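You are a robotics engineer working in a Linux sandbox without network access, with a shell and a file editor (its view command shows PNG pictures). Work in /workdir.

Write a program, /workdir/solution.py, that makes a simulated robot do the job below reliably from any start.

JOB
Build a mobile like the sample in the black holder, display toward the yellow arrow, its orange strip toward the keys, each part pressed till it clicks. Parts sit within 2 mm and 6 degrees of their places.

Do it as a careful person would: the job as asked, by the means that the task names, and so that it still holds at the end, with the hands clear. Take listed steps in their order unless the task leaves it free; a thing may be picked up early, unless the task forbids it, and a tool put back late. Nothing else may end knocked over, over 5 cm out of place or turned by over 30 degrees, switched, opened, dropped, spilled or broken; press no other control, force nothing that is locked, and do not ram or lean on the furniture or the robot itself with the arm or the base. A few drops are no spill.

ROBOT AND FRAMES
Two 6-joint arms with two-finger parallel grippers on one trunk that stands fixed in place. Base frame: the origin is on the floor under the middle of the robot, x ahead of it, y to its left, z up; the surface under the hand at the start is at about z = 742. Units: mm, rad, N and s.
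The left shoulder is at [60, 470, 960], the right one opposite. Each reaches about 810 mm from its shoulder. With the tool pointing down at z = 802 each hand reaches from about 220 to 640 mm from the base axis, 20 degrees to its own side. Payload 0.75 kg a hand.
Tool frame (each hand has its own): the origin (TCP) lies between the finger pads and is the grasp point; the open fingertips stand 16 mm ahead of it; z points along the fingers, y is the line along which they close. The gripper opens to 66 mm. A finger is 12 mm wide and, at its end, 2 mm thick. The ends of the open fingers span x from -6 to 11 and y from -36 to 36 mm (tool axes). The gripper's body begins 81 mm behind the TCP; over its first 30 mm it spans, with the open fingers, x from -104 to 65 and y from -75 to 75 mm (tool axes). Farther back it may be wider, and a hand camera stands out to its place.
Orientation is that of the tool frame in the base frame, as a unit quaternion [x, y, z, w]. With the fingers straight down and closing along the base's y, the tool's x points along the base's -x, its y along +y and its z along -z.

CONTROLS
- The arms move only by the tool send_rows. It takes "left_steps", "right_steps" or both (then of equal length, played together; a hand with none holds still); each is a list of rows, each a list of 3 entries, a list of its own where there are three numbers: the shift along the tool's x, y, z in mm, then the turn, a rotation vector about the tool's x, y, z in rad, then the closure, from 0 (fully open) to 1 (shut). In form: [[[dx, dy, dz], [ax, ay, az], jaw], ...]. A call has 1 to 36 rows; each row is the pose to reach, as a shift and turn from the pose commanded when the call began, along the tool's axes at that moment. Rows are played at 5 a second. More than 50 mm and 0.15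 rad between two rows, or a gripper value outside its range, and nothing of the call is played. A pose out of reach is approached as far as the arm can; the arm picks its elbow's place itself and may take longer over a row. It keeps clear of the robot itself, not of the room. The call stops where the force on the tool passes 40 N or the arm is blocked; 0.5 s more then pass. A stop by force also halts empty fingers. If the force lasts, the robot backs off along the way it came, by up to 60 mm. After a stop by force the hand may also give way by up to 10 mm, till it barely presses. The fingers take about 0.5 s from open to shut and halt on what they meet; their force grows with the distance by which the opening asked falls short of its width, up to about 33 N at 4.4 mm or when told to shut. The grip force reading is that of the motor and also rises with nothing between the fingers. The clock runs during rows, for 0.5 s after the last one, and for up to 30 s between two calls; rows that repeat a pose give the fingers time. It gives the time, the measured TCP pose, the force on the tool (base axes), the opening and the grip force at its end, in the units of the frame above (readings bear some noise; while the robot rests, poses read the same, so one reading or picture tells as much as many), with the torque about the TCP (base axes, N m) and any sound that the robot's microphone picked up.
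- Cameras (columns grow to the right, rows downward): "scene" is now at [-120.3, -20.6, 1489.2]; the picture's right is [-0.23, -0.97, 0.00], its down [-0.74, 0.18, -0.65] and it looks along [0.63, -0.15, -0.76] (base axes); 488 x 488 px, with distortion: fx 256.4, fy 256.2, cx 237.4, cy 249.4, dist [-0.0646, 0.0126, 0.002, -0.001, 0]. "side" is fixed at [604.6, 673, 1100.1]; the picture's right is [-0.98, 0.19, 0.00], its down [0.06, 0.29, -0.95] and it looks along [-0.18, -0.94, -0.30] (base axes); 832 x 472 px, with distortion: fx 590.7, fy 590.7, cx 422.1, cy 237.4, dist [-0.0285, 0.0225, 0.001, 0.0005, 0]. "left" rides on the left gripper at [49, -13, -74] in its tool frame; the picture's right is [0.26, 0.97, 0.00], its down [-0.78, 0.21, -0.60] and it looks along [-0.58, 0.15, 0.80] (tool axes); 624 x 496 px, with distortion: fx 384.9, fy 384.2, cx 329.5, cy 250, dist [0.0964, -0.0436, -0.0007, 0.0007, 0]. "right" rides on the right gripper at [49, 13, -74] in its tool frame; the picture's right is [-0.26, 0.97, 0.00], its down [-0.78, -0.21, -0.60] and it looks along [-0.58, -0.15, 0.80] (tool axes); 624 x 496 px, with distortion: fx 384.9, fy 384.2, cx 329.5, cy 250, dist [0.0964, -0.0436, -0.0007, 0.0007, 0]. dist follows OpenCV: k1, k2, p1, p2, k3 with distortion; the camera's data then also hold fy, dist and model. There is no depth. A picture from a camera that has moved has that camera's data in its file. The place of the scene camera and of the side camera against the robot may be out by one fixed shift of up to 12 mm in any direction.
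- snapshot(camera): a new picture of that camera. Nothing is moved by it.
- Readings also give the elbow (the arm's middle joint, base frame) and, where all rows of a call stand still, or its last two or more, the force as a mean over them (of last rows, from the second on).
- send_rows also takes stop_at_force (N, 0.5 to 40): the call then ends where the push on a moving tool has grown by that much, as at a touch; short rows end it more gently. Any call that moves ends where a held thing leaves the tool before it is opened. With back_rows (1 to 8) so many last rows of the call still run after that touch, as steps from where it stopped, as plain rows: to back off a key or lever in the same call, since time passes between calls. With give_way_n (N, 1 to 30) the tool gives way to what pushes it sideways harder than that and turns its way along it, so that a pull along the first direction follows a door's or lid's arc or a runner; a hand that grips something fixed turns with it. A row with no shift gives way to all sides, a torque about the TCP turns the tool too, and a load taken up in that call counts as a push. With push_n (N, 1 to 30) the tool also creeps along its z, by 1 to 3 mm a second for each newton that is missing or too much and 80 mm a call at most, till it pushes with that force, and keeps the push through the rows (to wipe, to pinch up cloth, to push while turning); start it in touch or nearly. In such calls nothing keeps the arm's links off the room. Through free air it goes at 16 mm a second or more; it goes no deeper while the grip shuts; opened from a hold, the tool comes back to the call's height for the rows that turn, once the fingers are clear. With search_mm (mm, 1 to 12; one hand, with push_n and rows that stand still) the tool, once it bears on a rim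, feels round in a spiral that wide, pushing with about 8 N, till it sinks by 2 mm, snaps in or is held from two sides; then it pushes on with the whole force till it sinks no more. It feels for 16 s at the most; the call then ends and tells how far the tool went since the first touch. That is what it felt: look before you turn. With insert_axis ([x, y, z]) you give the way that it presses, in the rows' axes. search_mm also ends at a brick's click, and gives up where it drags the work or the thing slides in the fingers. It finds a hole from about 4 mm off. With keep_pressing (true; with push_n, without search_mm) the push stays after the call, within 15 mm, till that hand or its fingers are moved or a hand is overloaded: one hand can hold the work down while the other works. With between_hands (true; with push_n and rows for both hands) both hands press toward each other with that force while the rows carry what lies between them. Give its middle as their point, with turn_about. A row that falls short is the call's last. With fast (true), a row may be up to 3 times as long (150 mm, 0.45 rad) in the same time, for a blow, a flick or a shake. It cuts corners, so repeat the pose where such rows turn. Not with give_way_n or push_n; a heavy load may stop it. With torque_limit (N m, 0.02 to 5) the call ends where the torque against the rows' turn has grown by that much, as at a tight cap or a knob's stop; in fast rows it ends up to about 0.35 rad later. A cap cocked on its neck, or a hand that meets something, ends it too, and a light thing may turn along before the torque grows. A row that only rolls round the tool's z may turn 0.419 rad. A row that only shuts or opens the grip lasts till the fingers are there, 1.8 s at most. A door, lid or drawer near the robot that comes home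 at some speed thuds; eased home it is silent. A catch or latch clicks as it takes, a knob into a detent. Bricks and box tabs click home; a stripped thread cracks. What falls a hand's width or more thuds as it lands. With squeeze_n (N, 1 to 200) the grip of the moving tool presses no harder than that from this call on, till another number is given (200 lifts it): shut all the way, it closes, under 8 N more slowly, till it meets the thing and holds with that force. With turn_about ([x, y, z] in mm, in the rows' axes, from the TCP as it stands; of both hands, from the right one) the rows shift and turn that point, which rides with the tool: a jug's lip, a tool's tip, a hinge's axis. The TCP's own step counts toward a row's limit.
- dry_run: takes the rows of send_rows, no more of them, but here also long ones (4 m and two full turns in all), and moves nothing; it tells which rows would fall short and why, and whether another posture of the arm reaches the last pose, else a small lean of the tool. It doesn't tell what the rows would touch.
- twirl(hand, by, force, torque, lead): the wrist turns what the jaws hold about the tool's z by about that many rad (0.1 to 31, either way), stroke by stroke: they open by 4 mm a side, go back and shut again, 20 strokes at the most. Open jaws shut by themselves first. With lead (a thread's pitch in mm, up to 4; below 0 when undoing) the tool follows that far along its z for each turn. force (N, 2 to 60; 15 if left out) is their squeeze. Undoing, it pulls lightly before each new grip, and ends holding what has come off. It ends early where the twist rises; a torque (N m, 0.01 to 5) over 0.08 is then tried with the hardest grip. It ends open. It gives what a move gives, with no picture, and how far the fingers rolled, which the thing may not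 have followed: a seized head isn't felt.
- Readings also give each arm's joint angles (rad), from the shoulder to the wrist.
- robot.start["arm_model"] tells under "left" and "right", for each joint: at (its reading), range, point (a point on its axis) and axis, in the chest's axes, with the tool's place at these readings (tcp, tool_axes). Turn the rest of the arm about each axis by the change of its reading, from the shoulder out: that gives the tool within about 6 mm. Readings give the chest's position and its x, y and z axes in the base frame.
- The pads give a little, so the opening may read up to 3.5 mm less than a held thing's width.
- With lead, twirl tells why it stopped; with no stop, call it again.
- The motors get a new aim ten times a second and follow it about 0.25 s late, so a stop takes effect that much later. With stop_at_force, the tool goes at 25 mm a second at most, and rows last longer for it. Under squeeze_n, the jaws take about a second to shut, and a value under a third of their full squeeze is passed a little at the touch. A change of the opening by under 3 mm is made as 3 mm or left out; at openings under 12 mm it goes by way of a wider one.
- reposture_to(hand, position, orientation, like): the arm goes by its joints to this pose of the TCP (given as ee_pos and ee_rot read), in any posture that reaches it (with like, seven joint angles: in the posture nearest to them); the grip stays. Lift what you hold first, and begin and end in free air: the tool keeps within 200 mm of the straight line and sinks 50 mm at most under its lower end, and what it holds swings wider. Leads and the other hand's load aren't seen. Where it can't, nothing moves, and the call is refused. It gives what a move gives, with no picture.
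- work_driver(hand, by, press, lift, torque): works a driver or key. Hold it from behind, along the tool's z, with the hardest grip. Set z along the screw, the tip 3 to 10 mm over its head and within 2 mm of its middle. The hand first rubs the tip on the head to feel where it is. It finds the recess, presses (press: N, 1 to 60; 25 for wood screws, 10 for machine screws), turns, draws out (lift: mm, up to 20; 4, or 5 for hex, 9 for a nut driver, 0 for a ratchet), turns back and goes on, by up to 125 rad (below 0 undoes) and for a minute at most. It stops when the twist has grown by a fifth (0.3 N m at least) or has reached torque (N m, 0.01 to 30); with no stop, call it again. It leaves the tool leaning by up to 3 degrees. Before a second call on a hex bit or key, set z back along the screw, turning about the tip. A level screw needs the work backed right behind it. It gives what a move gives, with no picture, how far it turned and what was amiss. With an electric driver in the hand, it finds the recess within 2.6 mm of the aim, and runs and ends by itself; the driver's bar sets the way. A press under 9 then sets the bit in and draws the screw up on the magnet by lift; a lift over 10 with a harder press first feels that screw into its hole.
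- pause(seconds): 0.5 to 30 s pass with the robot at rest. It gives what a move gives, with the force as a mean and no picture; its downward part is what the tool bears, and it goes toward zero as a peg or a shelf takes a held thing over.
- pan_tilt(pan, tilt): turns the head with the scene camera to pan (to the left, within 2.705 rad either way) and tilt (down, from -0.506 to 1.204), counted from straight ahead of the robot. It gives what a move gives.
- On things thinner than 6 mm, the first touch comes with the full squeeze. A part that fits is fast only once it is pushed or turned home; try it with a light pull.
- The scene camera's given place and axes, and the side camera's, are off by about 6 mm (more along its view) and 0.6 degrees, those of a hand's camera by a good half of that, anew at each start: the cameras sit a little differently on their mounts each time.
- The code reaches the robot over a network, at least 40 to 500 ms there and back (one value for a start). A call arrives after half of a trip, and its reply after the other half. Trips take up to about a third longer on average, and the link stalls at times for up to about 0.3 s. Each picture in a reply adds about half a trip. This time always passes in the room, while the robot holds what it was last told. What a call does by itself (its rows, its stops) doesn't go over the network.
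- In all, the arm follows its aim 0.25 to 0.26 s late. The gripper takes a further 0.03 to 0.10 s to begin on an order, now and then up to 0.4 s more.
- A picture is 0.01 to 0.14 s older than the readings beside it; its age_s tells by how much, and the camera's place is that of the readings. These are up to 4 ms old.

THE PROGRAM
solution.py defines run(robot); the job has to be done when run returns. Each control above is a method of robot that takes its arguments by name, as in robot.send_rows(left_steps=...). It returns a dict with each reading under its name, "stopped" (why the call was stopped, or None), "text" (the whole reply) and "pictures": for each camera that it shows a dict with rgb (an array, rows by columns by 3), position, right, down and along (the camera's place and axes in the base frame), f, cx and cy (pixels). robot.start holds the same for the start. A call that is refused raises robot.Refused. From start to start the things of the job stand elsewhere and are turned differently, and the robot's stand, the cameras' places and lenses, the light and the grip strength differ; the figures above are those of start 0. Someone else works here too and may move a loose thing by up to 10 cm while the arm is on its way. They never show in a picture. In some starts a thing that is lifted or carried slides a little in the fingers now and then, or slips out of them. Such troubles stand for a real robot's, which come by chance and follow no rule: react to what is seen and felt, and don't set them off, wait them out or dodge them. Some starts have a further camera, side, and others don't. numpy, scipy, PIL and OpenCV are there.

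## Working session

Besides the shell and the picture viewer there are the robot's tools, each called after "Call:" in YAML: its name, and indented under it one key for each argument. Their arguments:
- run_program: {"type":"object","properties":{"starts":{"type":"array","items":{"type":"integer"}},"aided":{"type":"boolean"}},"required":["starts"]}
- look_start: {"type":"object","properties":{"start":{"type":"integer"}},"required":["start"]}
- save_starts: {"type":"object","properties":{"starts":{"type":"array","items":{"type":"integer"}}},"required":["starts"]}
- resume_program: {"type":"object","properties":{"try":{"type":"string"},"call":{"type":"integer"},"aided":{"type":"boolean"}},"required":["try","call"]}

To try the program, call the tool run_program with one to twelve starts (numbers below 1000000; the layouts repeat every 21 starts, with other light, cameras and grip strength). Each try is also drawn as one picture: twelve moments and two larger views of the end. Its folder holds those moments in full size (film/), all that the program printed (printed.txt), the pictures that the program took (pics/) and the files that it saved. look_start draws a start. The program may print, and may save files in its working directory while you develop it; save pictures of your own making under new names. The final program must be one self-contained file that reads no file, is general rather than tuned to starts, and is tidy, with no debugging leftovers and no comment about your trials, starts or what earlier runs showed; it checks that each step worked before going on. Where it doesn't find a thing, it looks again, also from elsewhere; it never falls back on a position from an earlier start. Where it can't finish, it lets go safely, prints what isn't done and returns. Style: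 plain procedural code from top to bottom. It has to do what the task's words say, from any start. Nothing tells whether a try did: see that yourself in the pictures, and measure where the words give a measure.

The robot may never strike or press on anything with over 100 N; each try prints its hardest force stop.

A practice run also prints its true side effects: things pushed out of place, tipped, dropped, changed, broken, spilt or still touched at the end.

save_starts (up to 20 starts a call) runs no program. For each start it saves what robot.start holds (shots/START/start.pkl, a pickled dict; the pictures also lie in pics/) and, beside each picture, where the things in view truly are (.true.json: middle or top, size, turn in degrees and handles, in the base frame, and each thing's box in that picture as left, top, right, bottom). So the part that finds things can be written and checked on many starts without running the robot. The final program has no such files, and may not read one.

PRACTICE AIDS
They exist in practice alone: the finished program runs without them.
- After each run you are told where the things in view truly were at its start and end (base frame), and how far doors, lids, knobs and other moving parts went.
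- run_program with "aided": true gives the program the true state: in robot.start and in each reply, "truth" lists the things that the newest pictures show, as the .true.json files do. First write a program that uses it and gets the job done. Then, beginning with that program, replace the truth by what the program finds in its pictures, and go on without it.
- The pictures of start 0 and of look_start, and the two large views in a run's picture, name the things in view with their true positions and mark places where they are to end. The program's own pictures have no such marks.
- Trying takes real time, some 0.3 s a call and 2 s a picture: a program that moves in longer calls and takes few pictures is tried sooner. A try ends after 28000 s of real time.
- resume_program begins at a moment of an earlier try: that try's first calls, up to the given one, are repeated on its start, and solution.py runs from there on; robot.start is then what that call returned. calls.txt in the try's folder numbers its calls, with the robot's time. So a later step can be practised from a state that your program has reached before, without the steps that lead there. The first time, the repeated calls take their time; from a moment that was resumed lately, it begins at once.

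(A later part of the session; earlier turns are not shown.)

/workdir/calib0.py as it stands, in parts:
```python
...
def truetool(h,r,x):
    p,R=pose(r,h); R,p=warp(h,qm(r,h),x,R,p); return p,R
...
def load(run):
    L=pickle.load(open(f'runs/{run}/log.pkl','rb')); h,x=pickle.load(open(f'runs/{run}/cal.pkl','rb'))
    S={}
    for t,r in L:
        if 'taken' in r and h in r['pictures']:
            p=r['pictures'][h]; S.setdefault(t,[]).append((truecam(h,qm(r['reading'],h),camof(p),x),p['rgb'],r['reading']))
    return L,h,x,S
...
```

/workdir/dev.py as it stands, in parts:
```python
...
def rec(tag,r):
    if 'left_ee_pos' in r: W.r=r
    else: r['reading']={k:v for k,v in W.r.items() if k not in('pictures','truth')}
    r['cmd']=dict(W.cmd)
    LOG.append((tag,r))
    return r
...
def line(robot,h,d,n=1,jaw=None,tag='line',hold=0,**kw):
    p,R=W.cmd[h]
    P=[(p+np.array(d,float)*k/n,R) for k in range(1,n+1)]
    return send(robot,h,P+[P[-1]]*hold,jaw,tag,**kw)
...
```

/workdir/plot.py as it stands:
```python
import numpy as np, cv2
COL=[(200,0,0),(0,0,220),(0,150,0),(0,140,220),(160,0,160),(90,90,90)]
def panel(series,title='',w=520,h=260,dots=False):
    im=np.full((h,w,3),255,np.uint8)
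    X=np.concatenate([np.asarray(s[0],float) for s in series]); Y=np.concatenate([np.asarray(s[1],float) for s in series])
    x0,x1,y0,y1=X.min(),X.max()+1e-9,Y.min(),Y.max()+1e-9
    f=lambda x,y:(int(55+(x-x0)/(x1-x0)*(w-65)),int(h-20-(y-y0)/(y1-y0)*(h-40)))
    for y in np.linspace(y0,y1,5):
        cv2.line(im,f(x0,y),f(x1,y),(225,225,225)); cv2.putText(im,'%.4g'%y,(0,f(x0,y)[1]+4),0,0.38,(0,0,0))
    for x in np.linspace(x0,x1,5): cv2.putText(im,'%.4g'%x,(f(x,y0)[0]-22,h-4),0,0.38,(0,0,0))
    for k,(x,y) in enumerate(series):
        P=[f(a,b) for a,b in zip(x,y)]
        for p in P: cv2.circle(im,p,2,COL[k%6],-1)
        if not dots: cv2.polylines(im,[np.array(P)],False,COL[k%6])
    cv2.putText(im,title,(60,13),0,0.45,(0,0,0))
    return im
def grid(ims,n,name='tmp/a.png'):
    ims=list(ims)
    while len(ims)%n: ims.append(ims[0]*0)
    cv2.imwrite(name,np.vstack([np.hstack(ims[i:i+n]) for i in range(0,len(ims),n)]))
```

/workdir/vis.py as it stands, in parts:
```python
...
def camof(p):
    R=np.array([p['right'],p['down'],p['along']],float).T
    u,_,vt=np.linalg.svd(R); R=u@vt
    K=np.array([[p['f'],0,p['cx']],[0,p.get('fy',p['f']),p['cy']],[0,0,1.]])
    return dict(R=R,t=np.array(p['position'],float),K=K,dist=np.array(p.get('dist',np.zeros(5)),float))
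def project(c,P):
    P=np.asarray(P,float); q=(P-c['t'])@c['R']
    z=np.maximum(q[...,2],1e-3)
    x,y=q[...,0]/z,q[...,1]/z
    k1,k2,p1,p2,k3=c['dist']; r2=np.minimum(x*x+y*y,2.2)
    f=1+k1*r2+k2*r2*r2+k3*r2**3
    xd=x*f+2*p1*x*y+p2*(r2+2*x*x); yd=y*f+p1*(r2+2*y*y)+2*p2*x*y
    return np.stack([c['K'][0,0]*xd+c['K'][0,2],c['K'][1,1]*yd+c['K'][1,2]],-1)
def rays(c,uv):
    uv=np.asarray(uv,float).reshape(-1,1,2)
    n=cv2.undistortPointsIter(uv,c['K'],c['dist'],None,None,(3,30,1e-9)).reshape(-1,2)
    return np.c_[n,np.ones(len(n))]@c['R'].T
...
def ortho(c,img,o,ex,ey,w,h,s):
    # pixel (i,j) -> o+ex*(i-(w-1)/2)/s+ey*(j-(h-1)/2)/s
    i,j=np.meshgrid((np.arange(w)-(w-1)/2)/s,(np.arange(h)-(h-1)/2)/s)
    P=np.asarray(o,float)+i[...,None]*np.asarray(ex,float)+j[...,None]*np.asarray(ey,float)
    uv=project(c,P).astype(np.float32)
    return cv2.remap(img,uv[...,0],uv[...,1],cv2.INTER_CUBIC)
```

View /workdir/start0/pics/000_scene.png

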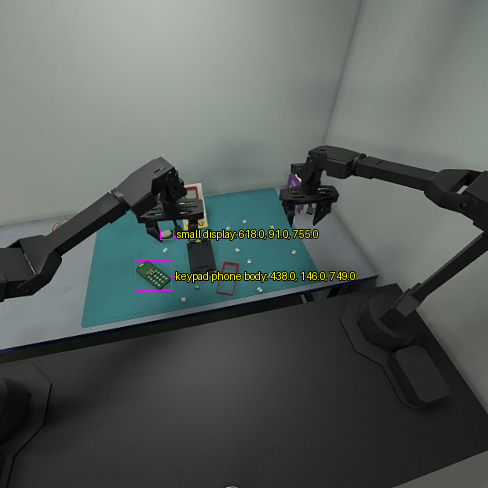

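View /workdir/shots/0/pics/000_left.png

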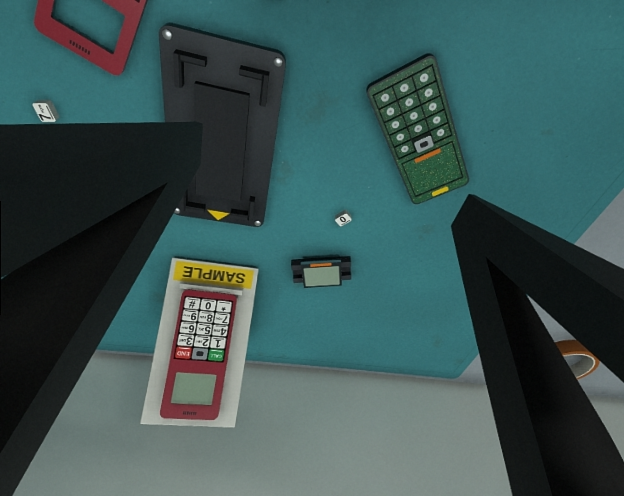

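View /workdir/shots/0/pics/000_right.png

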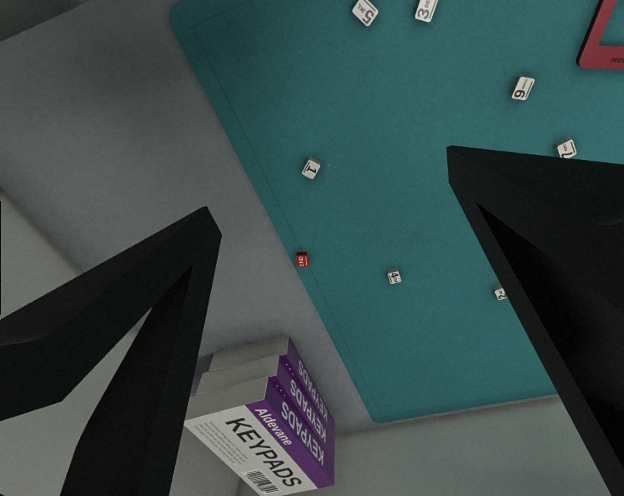

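```bash
cd /workdir && cat bodyfit.py && cat errfit.py | head -60 && cat shots/0/pics/000_scene.true.json | head -c 2500
```

```text
from vis import *
from kin import *
from scipy.optimize import least_squares
from scipy.spatial.transform import Rotation as Rot
PX,PY,Y0=17.2,13.2,-2.0
def model(PX=PX,PY=PY,Y0=Y0):
    F=[]
    for r in range(5):
        for c in (-1,0,1):
            if (r,c)!=(0,0): F.append(('dome',[c*PX,Y0-r*PY,0]))
    F+=[('nav',[0,Y0,6]),('orange',[0,13.5,0]),('yellow',[0,61,0])]
    return F
def draw(F,s,w,h,o=(0,0)):
    k=4; im=np.zeros((h*k,w*k,3),np.uint8); im[:]=(50,110,65)
    f=lambda x,y:(int(round(((x-o[0])*s+w/2)*k-.5)),int(round((-(y-o[1])*s+h/2)*k-.5)))
    for n,(x,y,z) in F:
        if n=='dome': cv2.circle(im,f(x,y),int(3.3*s*k),(200,200,200),-1); cv2.circle(im,f(x,y),int(1.1*s*k),(150,150,150),-1)
        if n=='nav': cv2.rectangle(im,f(x-7.5,y-5.5),f(x+7.5,y+5.5),(210,210,210),-1); cv2.rectangle(im,f(x-3.5,y-2.5),f(x+3.5,y+2.5),(40,40,40),-1)
        if n=='orange': cv2.rectangle(im,f(x-12,y-2),f(x+12,y+2),(230,110,30),-1)
        if n=='yellow': cv2.rectangle(im,f(x-8,y-2.5),f(x+8,y+2.5),(250,220,20),-1)
    return cv2.resize(im,(w,h),interpolation=cv2.INTER_AREA).astype(np.float32)
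def peak(m):
    _,v,_,(i,j)=cv2.minMaxLoc(m)
    if not(0<i<m.shape[1]-1 and 0<j<m.shape[0]-1): return None,0
    f=lambda a,b,c:0.5*(a-c)/(a-2*b+c)
    return np.array([i+f(*m[j,i-1:i+2])-(m.shape[1]-1)/2,j+f(*m[j-1:j+2,i])-(m.shape[0]-1)/2]),v
def find(p,B,yaw,F):
    c=camof(p); img=p['rgb'].astype(np.float32); best=(0,)
    T=draw(F,1.2,66,158)[...,0]
    for da in range(-14,15,2):
      for sc in (0.88,0.94,1,1.06):
        R=rz(np.radians(yaw+da))
        im=ortho(c,img,B,R[:,0]*sc,-R[:,1]*sc,160,260,1.2)[...,0]
        d,v=peak(cv2.matchTemplate(im-cv2.GaussianBlur(im,(0,0),6),T-cv2.GaussianBlur(T,(0,0),6),cv2.TM_CCOEFF_NORMED))
        if v>best[0]: best=(v,R,B+sc*(R[:,0]*d[0]-R[:,1]*d[1])/1.2,sc)
    if best[0]==0: return None
    v,R,t,sc=best
    t=c['t']+(t-c['t'])/sc
    P=np.array([f[1] for f in F],float)
    for it,rad in enumerate((4,2,1,1)):
        s=5; obs={}
        for k,(n,x) in enumerate(F):
            w,h={'dome':(48,48),'nav':(60,46),'orange':(140,34),'yellow':(100,36)}[n]
            ch=np.array([1,0,-1. ]) if n in('orange','yellow') else np.array([.5,0,.5])
            o=t+R@x
            im=ortho(c,img,o,R[:,0],-R[:,1],w+2*rad*s,h+2*rad*s,s)@ch
            Tm=cv2.GaussianBlur(draw([F[k]],s,w,h,x),(0,0),1.5)@ch
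            d,vv=peak(cv2.matchTemplate(im.astype(np.float32),Tm.astype(np.float32),cv2.TM_CCOEFF_NORMED))
            if vv>(0.88 if it>1 else 0.7):
                uv=project(c,o+(R[:,0]*d[0]-R[:,1]*d[1])/s)
                if 25<uv[0]<600 and 25<uv[1]<470: obs[k]=uv
        if len(obs)<7: return None
        K=list(obs); U=np.array([obs[k] for k in K])
        res=lambda x:(project(c,t+x[:3]+P[K]@(Rot.from_rotvec(x[3:]/50).as_matrix()@R).T)-U).ravel()
        o=least_squares(res,np.zeros(6),loss='soft_l1',f_scale=0.5)
        t=t+o.x[:3]; R=Rot.from_rotvec(o.x[3:]/50).as_matrix()@R
    return dict(c=c,R=R,t=t,obs=obs,rms=np.sqrt(np.mean(o.fun**2)))
if __name__=='__main__':
    out={}
    for run,B,yaw in (('006_start0',[438,146,751],-51),('006_start13',[311,-111,751],-1)):
        L=pickle.load(open(f'runs/{run}/log.pkl','rb')); out[run]=[]
        for t,r in L:
            if 'taken' in r:
                h,p=list(r['pictures'].items())[0]
                f=find(p,np.array(B,float),yaw,model())
                if f is None: print('miss'); continue
                f.update(tag=t,h=h,reading=r['reading'],cmd=r['cmd'],age=p['age_s']); out[run].append(f)
        print(run,[(len(f['obs']),round(f['rms'],2)) for f in out[run]][:40])
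    pickle.dump(out,open('tmp/obs.pkl','wb'))
from bodyfit import *
np.set_printoptions(precision=2,suppress=True,linewidth=170)
out=pickle.load(open('tmp/obs2.pkl','rb'))
def qm(r,h):
    a=np.array(r[h+'_joint angles']); s=-1 if h=='left' else 1
    return np.array([s*a[0],a[1]-1.3753,a[3]-0.1953,s*a[4],a[5],s*a[6]])
E=lambda v:Rot.from_rotvec(v).as_matrix()
def prep(V):
    prev=None;sg=np.zeros(6)
    for f in V:
        h=f['h']; q=qm(f['reading'],h); p,R,O,A=fk(h,q,True); f.update(q=q,O=np.array(O),A=np.array(A),p=p,Rt=R)
        if prev is not None: sg=np.where(abs(q-prev)>0.0025,np.sign(q-prev),sg)
        prev=q; f['sg']=sg
        ms=[(0.8,(O[1]+O[2])/2,1),(0.7,(O[2]+O[3])/2,2),(0.9,O[3]+R[:,2]*70,5)]
        f['tau']=np.array([sum(m*np.cross(x-O[j],[0,0,-9.81e-3])@A[j] for m,x,k in ms if k>=j) for j in range(6)])
        c=f['c']; s=16.6/17.2
        f['Rb']=c['R'].T@f['R']; f['tb']=c['R'].T@(f['t']-c['t'])*s+f['Rb']@[0,-2*s,0]
def pred(f,x):
    d=x[:6]+x[6:12]*f['tau']+x[12:18]*f['sg']+x[30:36]*np.tanh(f['tau']/0.03)
    R,t=f['c']['R'],f['c']['t']
    t=t+f['Rt']@x[18:21]*100; R=f['Rt']@E(x[21:24])@f['Rt'].T@R
    for j in range(5,-1,-1):
        M=E(f['A'][j]*d[j]); R=M@R; t=f['O'][j]+M@(t-f['O'][j])
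    return t+R@f['tb'],R@f['Rb']
if __name__=='__main__':
  for run,B,yaw in (('006_start0',[438,146,749],-51),('006_start13',[311,-111,749],-1)):
    V=out[run]; prep(V); V=[f for f in V if f['tag']=='view' and len(f['obs'])>11]
    def res(x):
        o=[]
        for f in V:
            t,R=pred(f,x)
            o.append(np.r_[t-B-x[24:27]*100,Rot.from_matrix(R@(E(x[27:30])@rz(np.radians(yaw))).T).as_rotvec()*100])
        return np.array(o)
    base=list(range(24,30))
    for name,idx in (('none',[]),('offs',list(range(6))),('offs+cam',list(range(6))+list(range(18,24))),('+flex',list(range(12))+list(range(18,24))),('+play',list(range(24))),('+gplay',list(range(24))+list(range(30,36)))):
        idx=idx+base
        def full(y): x=np.zeros(36); x[idx]=y; return x
        w=np.ones(36)*3; w[24:30]=[100,100,100,100,100,60]
        o=least_squares(lambda y:np.r_[res(full(y)).ravel(),y*w[idx]],np.zeros(len(idx)),loss='soft_l1'); x=full(o.x)
        print(run,name,res(x).std(0))
        if name[0]=='+': print('   off',np.degrees(x[:6]),'flex',np.degrees(x[6:12]),'play',np.degrees(x[12:18]),'\n   cam',x[18:21]*100,np.degrees(x[21:24]),'obj',x[24:27]*100,np.degrees(x[27:30]),'g',np.degrees(x[30:]))
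{"time_s": 0.0, "things": [{"name": "keypad phone body", "centre": [438.0, 146.0, 749.0], "size": [58.0, 132.0, 14.0], "yaw": -51.0, "tilt": 0, "foot_top_z": [742.0, 756.0], "box": [135, 260, 171, 290]}, {"name": "small display", "centre": [618.0, 91.0, 755.0], "size": [46.0, 40.0, 4.0], "yaw": -74.0, "tilt": 0, "foot_top_z": [753.0, 757.0], "box": [160, 229, 173, 239]}, {"name": "call keycap", "centre": [353.0, 1.0, 745.0], "size": [15.0, 11.0, 7.0], "yaw": 52.0, "tilt": 0, "foot_top_z": [742.0, 749.0]}, {"name": "end keycap", "centre": [517.0, -417.0, 745.0], "size": [15.0, 11.0, 7.0], "yaw": 163.0, "tilt": 0, "foot_top_z": [742.0, 749.0]}, {"name": "one keycap", "centre": [426.0, -372.0, 745.0], "size": [15.0, 11.0, 7.0], "yaw": -48.0, "tilt": 0, "foot_top_z": [742.0, 749.0]}, {"name": "two keycap", "centre": [627.0, -231.0, 745.0], "size": [15.0, 11.0, 7.0], "yaw": -168.0, "tilt": 0, "foot_top_z": [742.0, 749.0]}, {"name": "three keycap", "centre": [344.0, -256.0, 745.0], "size": [15.0, 11.0, 7.0], "yaw": 147.0, "tilt": 0, "foot_top_z": [742.0, 749.0]}, {"name": "four keycap", "centre": [569.0, -333.0, 745.0], "size": [15.0, 11.0, 7.0], "yaw": 0.0, "tilt": 0, "foot_top_z": [742.0, 749.0]}, {"name": "five keycap", "centre": [332.0, -296.0, 745.0], "size": [15.0, 11.0, 7.0], "yaw": -147.0, "tilt": 0, "foot_top_z": [742.0, 749.0]}, {"name": "six keycap", "centre": [602.0, -158.0, 745.0], "size": [15.0, 11.0, 7.0], "yaw": 93.0, "tilt": 0, "foot_top_z": [742.0, 749.0]}, {"name": "seven keycap", "centre": [482.0, -167.0, 745.0], "size": [15.0, 11.0, 7.0], "yaw": -166.0, "tilt": 0, "foot_top_z": [742.0, 749.0]}, {"name": "eight keycap", "centre": [314.0, 50.0, 745.0], "size": [15.0, 11.0, 7.0], "yaw": -2.0, "tilt": 0, "foot_top_z": [742.0, 749.0]}, {"name": "nine keycap", "centre":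 [420.0, -198.0, 745.0], "size": [15.0, 11.0, 7.0], "yaw": 152.0, "tilt": 0, "foot_top_z": [742.0, 749.0]}, {"name": "star keycap", "centre": [570.0, -156.0, 745.0], "size": [15.0, 11.0, 7.0], "yaw": 108.0, "tilt": 0, "foot_top_z": [742.0, 749.0]}, {"name": "zero keycap", "centre": [539.0, 98.0, 745.0], "size": [15.0, 11.0, 7.0], "yaw": 138.0, "tilt": 0, "foot_top_z": [742.0, 749.0]}, {"name": "hash keycap", "centre": [297.0, -202.0, 745.0], "size": [15.0, 11.0, 7.0], "yaw": -150.0, "tilt": 0, "foot_top_z": [742.0, 749.0]}]}
```

```bash
cd /workdir && cat > t1.py <<'E'
from calib0 import *
from plot import grid
L,h,x,S=load('009_start10')
ims=[]
for c,im,r in S['finger']:
    p,R=truetool(h,r,x); w=r['left_width']
    im=((im/255.)**0.55*255).astype(np.uint8).copy()
    for s in (-1,1):
        for X in (-2.5,9.2):
            u=project(c,p+R@[X,s*w/2,16]); cv2.circle(im,tuple(np.round(u).astype(int)),2,(255,0,0),-1)
    cv2.putText(im,str(w),(10,20),0,0.6,(255,255,0))
    ims.append(im[...,::-1])
    print(w,R.T@(c['t']-p))
grid([ims[i] for i in (0,2,4,5)],2)
E
python t1.py
```

```text
65.9 [ 52.09 -15.88 -81.56]
50.0 [ 52.14 -16.01 -81.14]
33.1 [ 52.47 -16.1  -81.49]
19.9 [ 52.21 -15.99 -81.23]
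12.9 [ 52.05 -16.09 -81.67]
0.0 [ 52.43 -15.99 -81.53]
```

View /workdir/tmp/a.png

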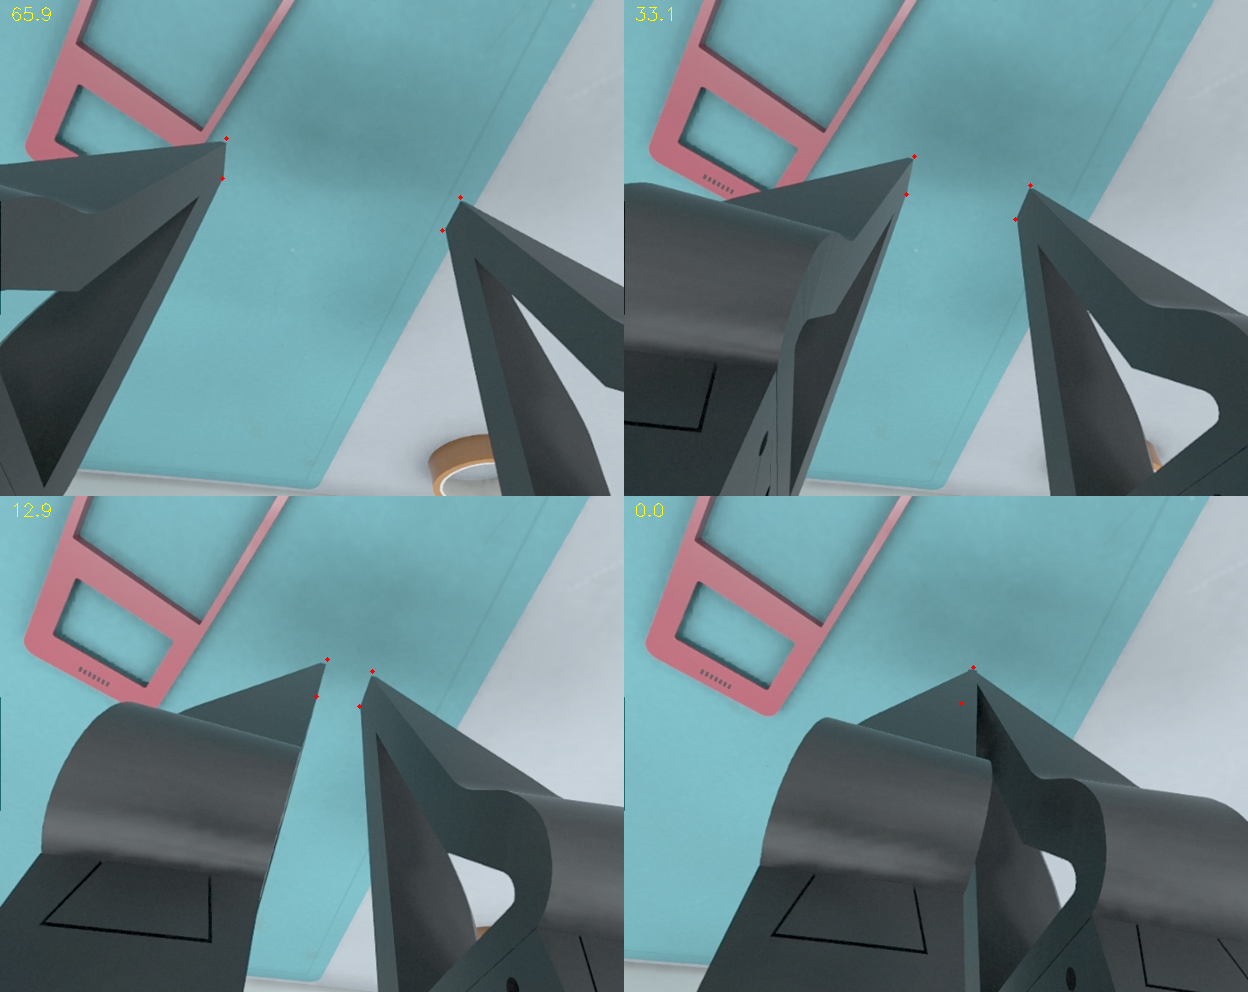

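```bash
cd /workdir && cat > t2.py <<'E'
from vis import *
from plot import grid
ims=[]
for s in range(21):
    r=pickle.load(open(f'shots/{s}/start.pkl','rb')); p=r['pictures']['scene']; c=camof(p)
    im=ortho(c,p['rgb'],[450,0,742],[0,-1,0],[-1,0,0],250,170,0.2).copy()
    for x in (200,400,600,800): cv2.line(im,(0,int(85-(x-450)*.2)),(6,int(85-(x-450)*.2)),(255,0,0))
    for y in (-470,0,470): cv2.line(im,(int(125-y*.2),164),(int(125-y*.2),170),(255,0,0))
    cv2.putText(im,str(s),(10,14),0,0.5,(255,255,0))
    ims.append(im[...,::-1])
    print(s,r['left_ee_pos'],r['right_ee_pos'],end=' | ')
grid(ims,5)
E
python t2.py
```

```text
0 [350.6, 37.0, 1009.0] [353.2, -326.8, 986.9] | 1 [375.0, 184.9, 998.0] [326.4, -135.3, 1027.7] | 2 [284.7, 50.0, 1068.6] [347.1, -300.8, 996.1] | 3 [341.9, 88.5, 1034.8] [387.7, -252.3, 981.9] | 4 [321.3, 149.4, 1023.2] [278.0, -78.9, 1065.9] | 5 [339.3, 101.0, 1015.4] [366.2, -201.2, 1030.5] | 6 [341.7, 86.4, 1004.7] [357.3, -215.3, 1004.7] | 7 [350.8, 36.3, 1019.1] [350.5, -226.9, 1026.5] | 8 [351.5, -11.4, 949.9] [345.7, -449.4, 1060.5] | 9 [283.2, 61.5, 1058.9] [358.4, -214.9, 1064.1] | 10 [350.5, 29.6, 950.7] [413.3, -341.1, 1022.7] | 11 [333.7, 114.7, 988.8] [313.3, -163.3, 1049.4] | 12 [268.8, 107.8, 1060.9] [422.8, -270.8, 1024.0] | 13 [287.8, 28.5, 1072.0] [442.9, -327.4, 1020.5] | 14 [314.9, 160.5, 1038.6] [327.8, -132.3, 1038.8] | 15 [317.9, 156.1, 1050.1] [320.6, -148.3, 1004.7] | 16 [336.6, 106.5, 1015.4] [310.0, -170.8, 1075.8] | 17 [280.2, 70.5, 1048.7] [360.1, -211.3, 1017.1] | 18 [351.3, 30.5, 951.1] [387.7, -344.8, 985.4] | 19 [351.3, 21.4, 979.4] [462.0, -358.0, 1013.8] | 20 [288.0, 27.9, 1052.5] [449.8, -310.9, 1007.2] | 
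```

View /workdir/tmp/a.png

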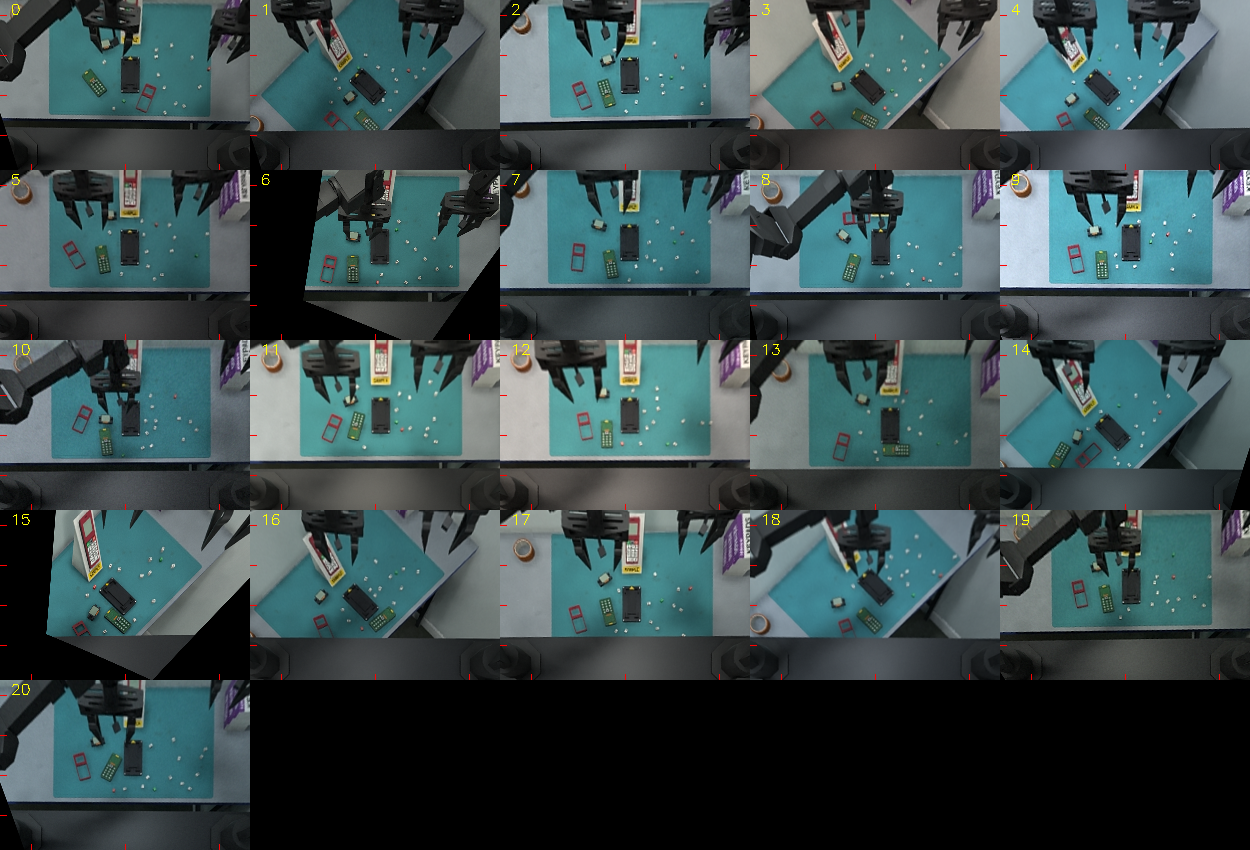

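```bash
cd /workdir && cat > t3.py <<'E'
from calib0 import *
from plot import grid
import json
print({tuple(pickle.load(open(f'shots/{s}/start.pkl','rb'))['chest position']) for s in range(21)})
L,h,x,S=load('009_start10')
def crop(v,P,n=150,k=2):
    c,im,r=v; u=project(c,np.array(P,float)); 
    return cv2.resize(cv2.getRectSubPix(im,(n*4//3,n),tuple(u)),None,fx=k,fy=k,interpolation=cv2.INTER_CUBIC)[...,::-1]
T={t['name']:t for t in L[0][1]['truth']}
D=T['small display']['centre']; B=T['keypad phone body']['centre']
grid([crop(S['display'][i],D) for i in (0,4,8)]+[crop(S['cover'][i],[480,205,745],300,1) for i in (0,4,8)]+[crop(S['body'][i],B,300,1) for i in (0,5,10)],3)
E
python t3.py
```

```text
{(-0.1, 0.1, 960.1), (0.1, 0.1, 960.1), (0.0, 0.1, 960.2), (0.1, -0.0, 959.9), (0.1, -0.0, 960.0), (0.1, 0.1, 960.0), (0.0, -0.0, 960.0), (0.2, 0.0, 960.0), (-0.0, -0.1, 959.9), (-0.1, 0.1, 959.9), (-0.1, -0.0, 960.0), (-0.1, 0.1, 960.0), (0.1, 0.0, 960.2), (-0.1, -0.0, 959.9), (0.2, 0.0, 960.1)}
```

View /workdir/tmp/a.png

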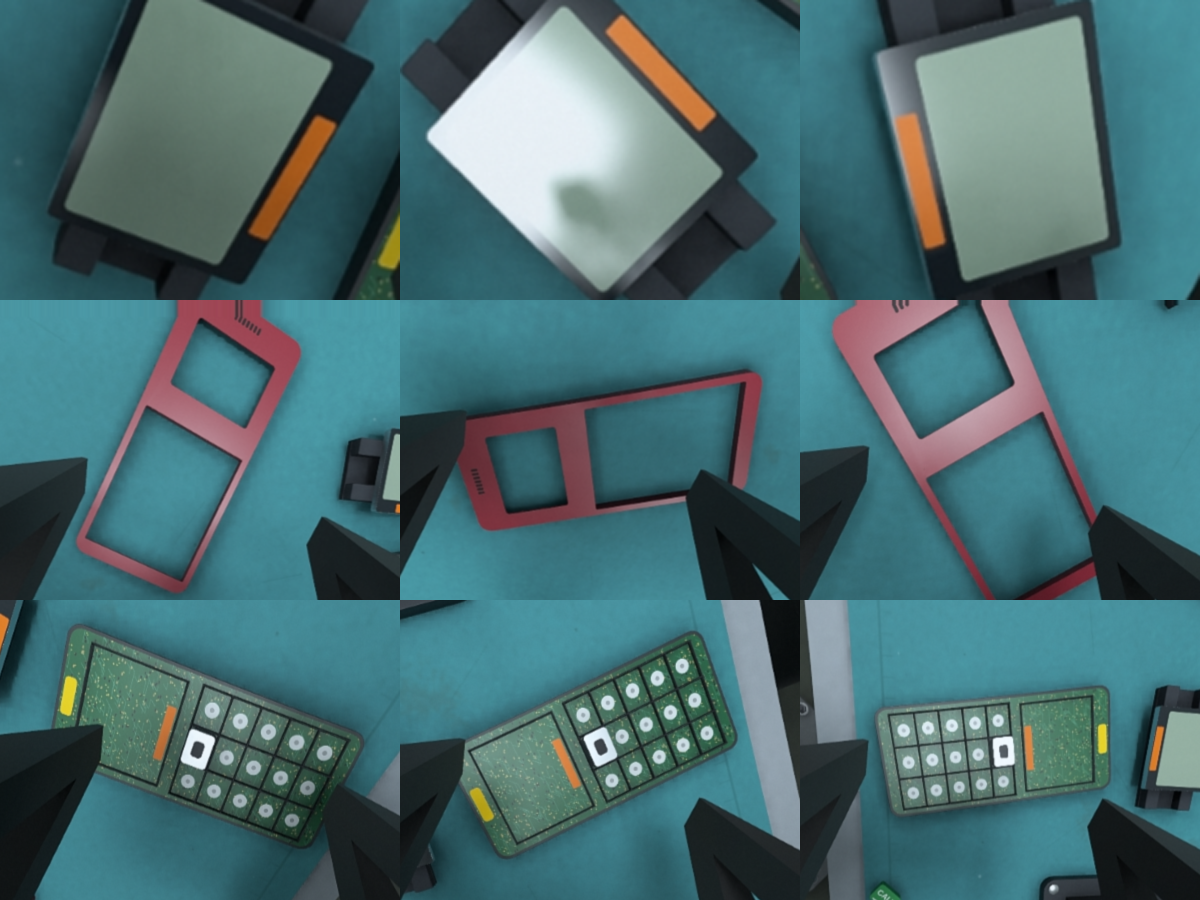

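```bash
cd /workdir && cat > t1.py <<'E'
from calib0 import *
L,h,x,S=load('009_start10')
C={}
for c,im,r in S['finger']:
    p,R=truetool(h,r,x); w=r['left_width']
    c=dict(c); c['t']=R.T@(c['t']-p); c['R']=R.T@c['R']; C[w]=c
def pl(w,s,uv):
    c=C[w]; d=rays(c,uv)[0]; P=c['t']+d*(s*w/2-c['t'][1])/d[1]; return P
print('far tip',pl(65.9,1,(461,201)),pl(65.9,1,(445,231)),'far -x edge',pl(65.9,1,(505,495)),pl(65.9,1,(475,365)),pl(33.1,1,(1052-624,495)),pl(12.9,1,(367,495)))
print('far +x edge',pl(65.9,1,(623,322)),pl(33.1,1,(1145-624,300)),pl(12.9,1,(460,290)),pl(12.9,1,(520,298)),pl(12.9,1,(551,370)),pl(12.9,1,(537,435)))
def tri(obs,s):
    f=lambda X:np.concatenate([project(C[w],X+[0,s*w/2,0])-uv for w,uv in obs])
    o=least_squares(f,[10,0,-20.]); return o.x,o.fun
print(tri([(12.9,(120,206)),(0.0,(201,222)),(33.1,(16,183))],-1))
print(tri([(12.9,(301,250)),(0.0,(367,265)),(33.1,(210,233))],-1))
print(tri([(12.9,(42,356)),(0.0,(138,369))],-1))
print(tri([(12.9,(182,216)),(0.0,(235,226)),(33.1,(101,202))],-1))
print(tri([(65.9,(224,142)),(33.1,(288,160)),(12.9,(325,167))],-1))
print(tri([(65.9,(461,201)),(33.1,(406,188)),(12.9,(373,180))],1))
print(tri([(65.9,(445,231)),(33.1,(393,220)),(12.9,(361,211))],1))
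E
python t1.py
```

```text
far tip [ 8.68 32.95 14.45] [-1.64 32.95 14.2 ] far -x edge [-13.74  32.95 -51.07] [ -9.3   32.95 -27.53] [-10.51  16.55 -54.09] [-11.27   6.45 -55.35]
far +x edge [ 22.94  32.95 -43.35] [ 24.32  16.55 -44.53] [ 25.75   6.45 -47.72] [ 32.65   6.45 -55.94] [ 31.84   6.45 -62.9 ] [ 27.71   6.45 -65.78]
(array([ 27.67, -24.14, -47.78]), array([ 8.92, -1.55, -5.95,  0.9 , -3.07,  0.63]))
(array([ 27.87,  -6.02, -49.17]), array([ 5.59, -0.37, -3.72,  0.66, -1.84, -0.25]))
(array([ 24.6 , -23.62, -63.52]), array([ 0.48, -2.5 , -0.5 ,  2.61]))
(array([ 20.74, -21.59, -37.83]), array([ 2.36, -0.86, -2.06,  2.86, -0.34, -1.85]))
(array([ 8.4 , -0.21, 15.11]), array([ 0.05, -0.05, -0.03, -0.31, -0.01,  0.37]))
(array([ 8.12,  0.55, 15.8 ]), array([-0.36, -0.25,  0.75,  1.13, -0.39, -0.87]))
(array([-2.  ,  0.31, 14.94]), array([-0.12, -0.19,  0.37,  0.16, -0.25,  0.03]))
```

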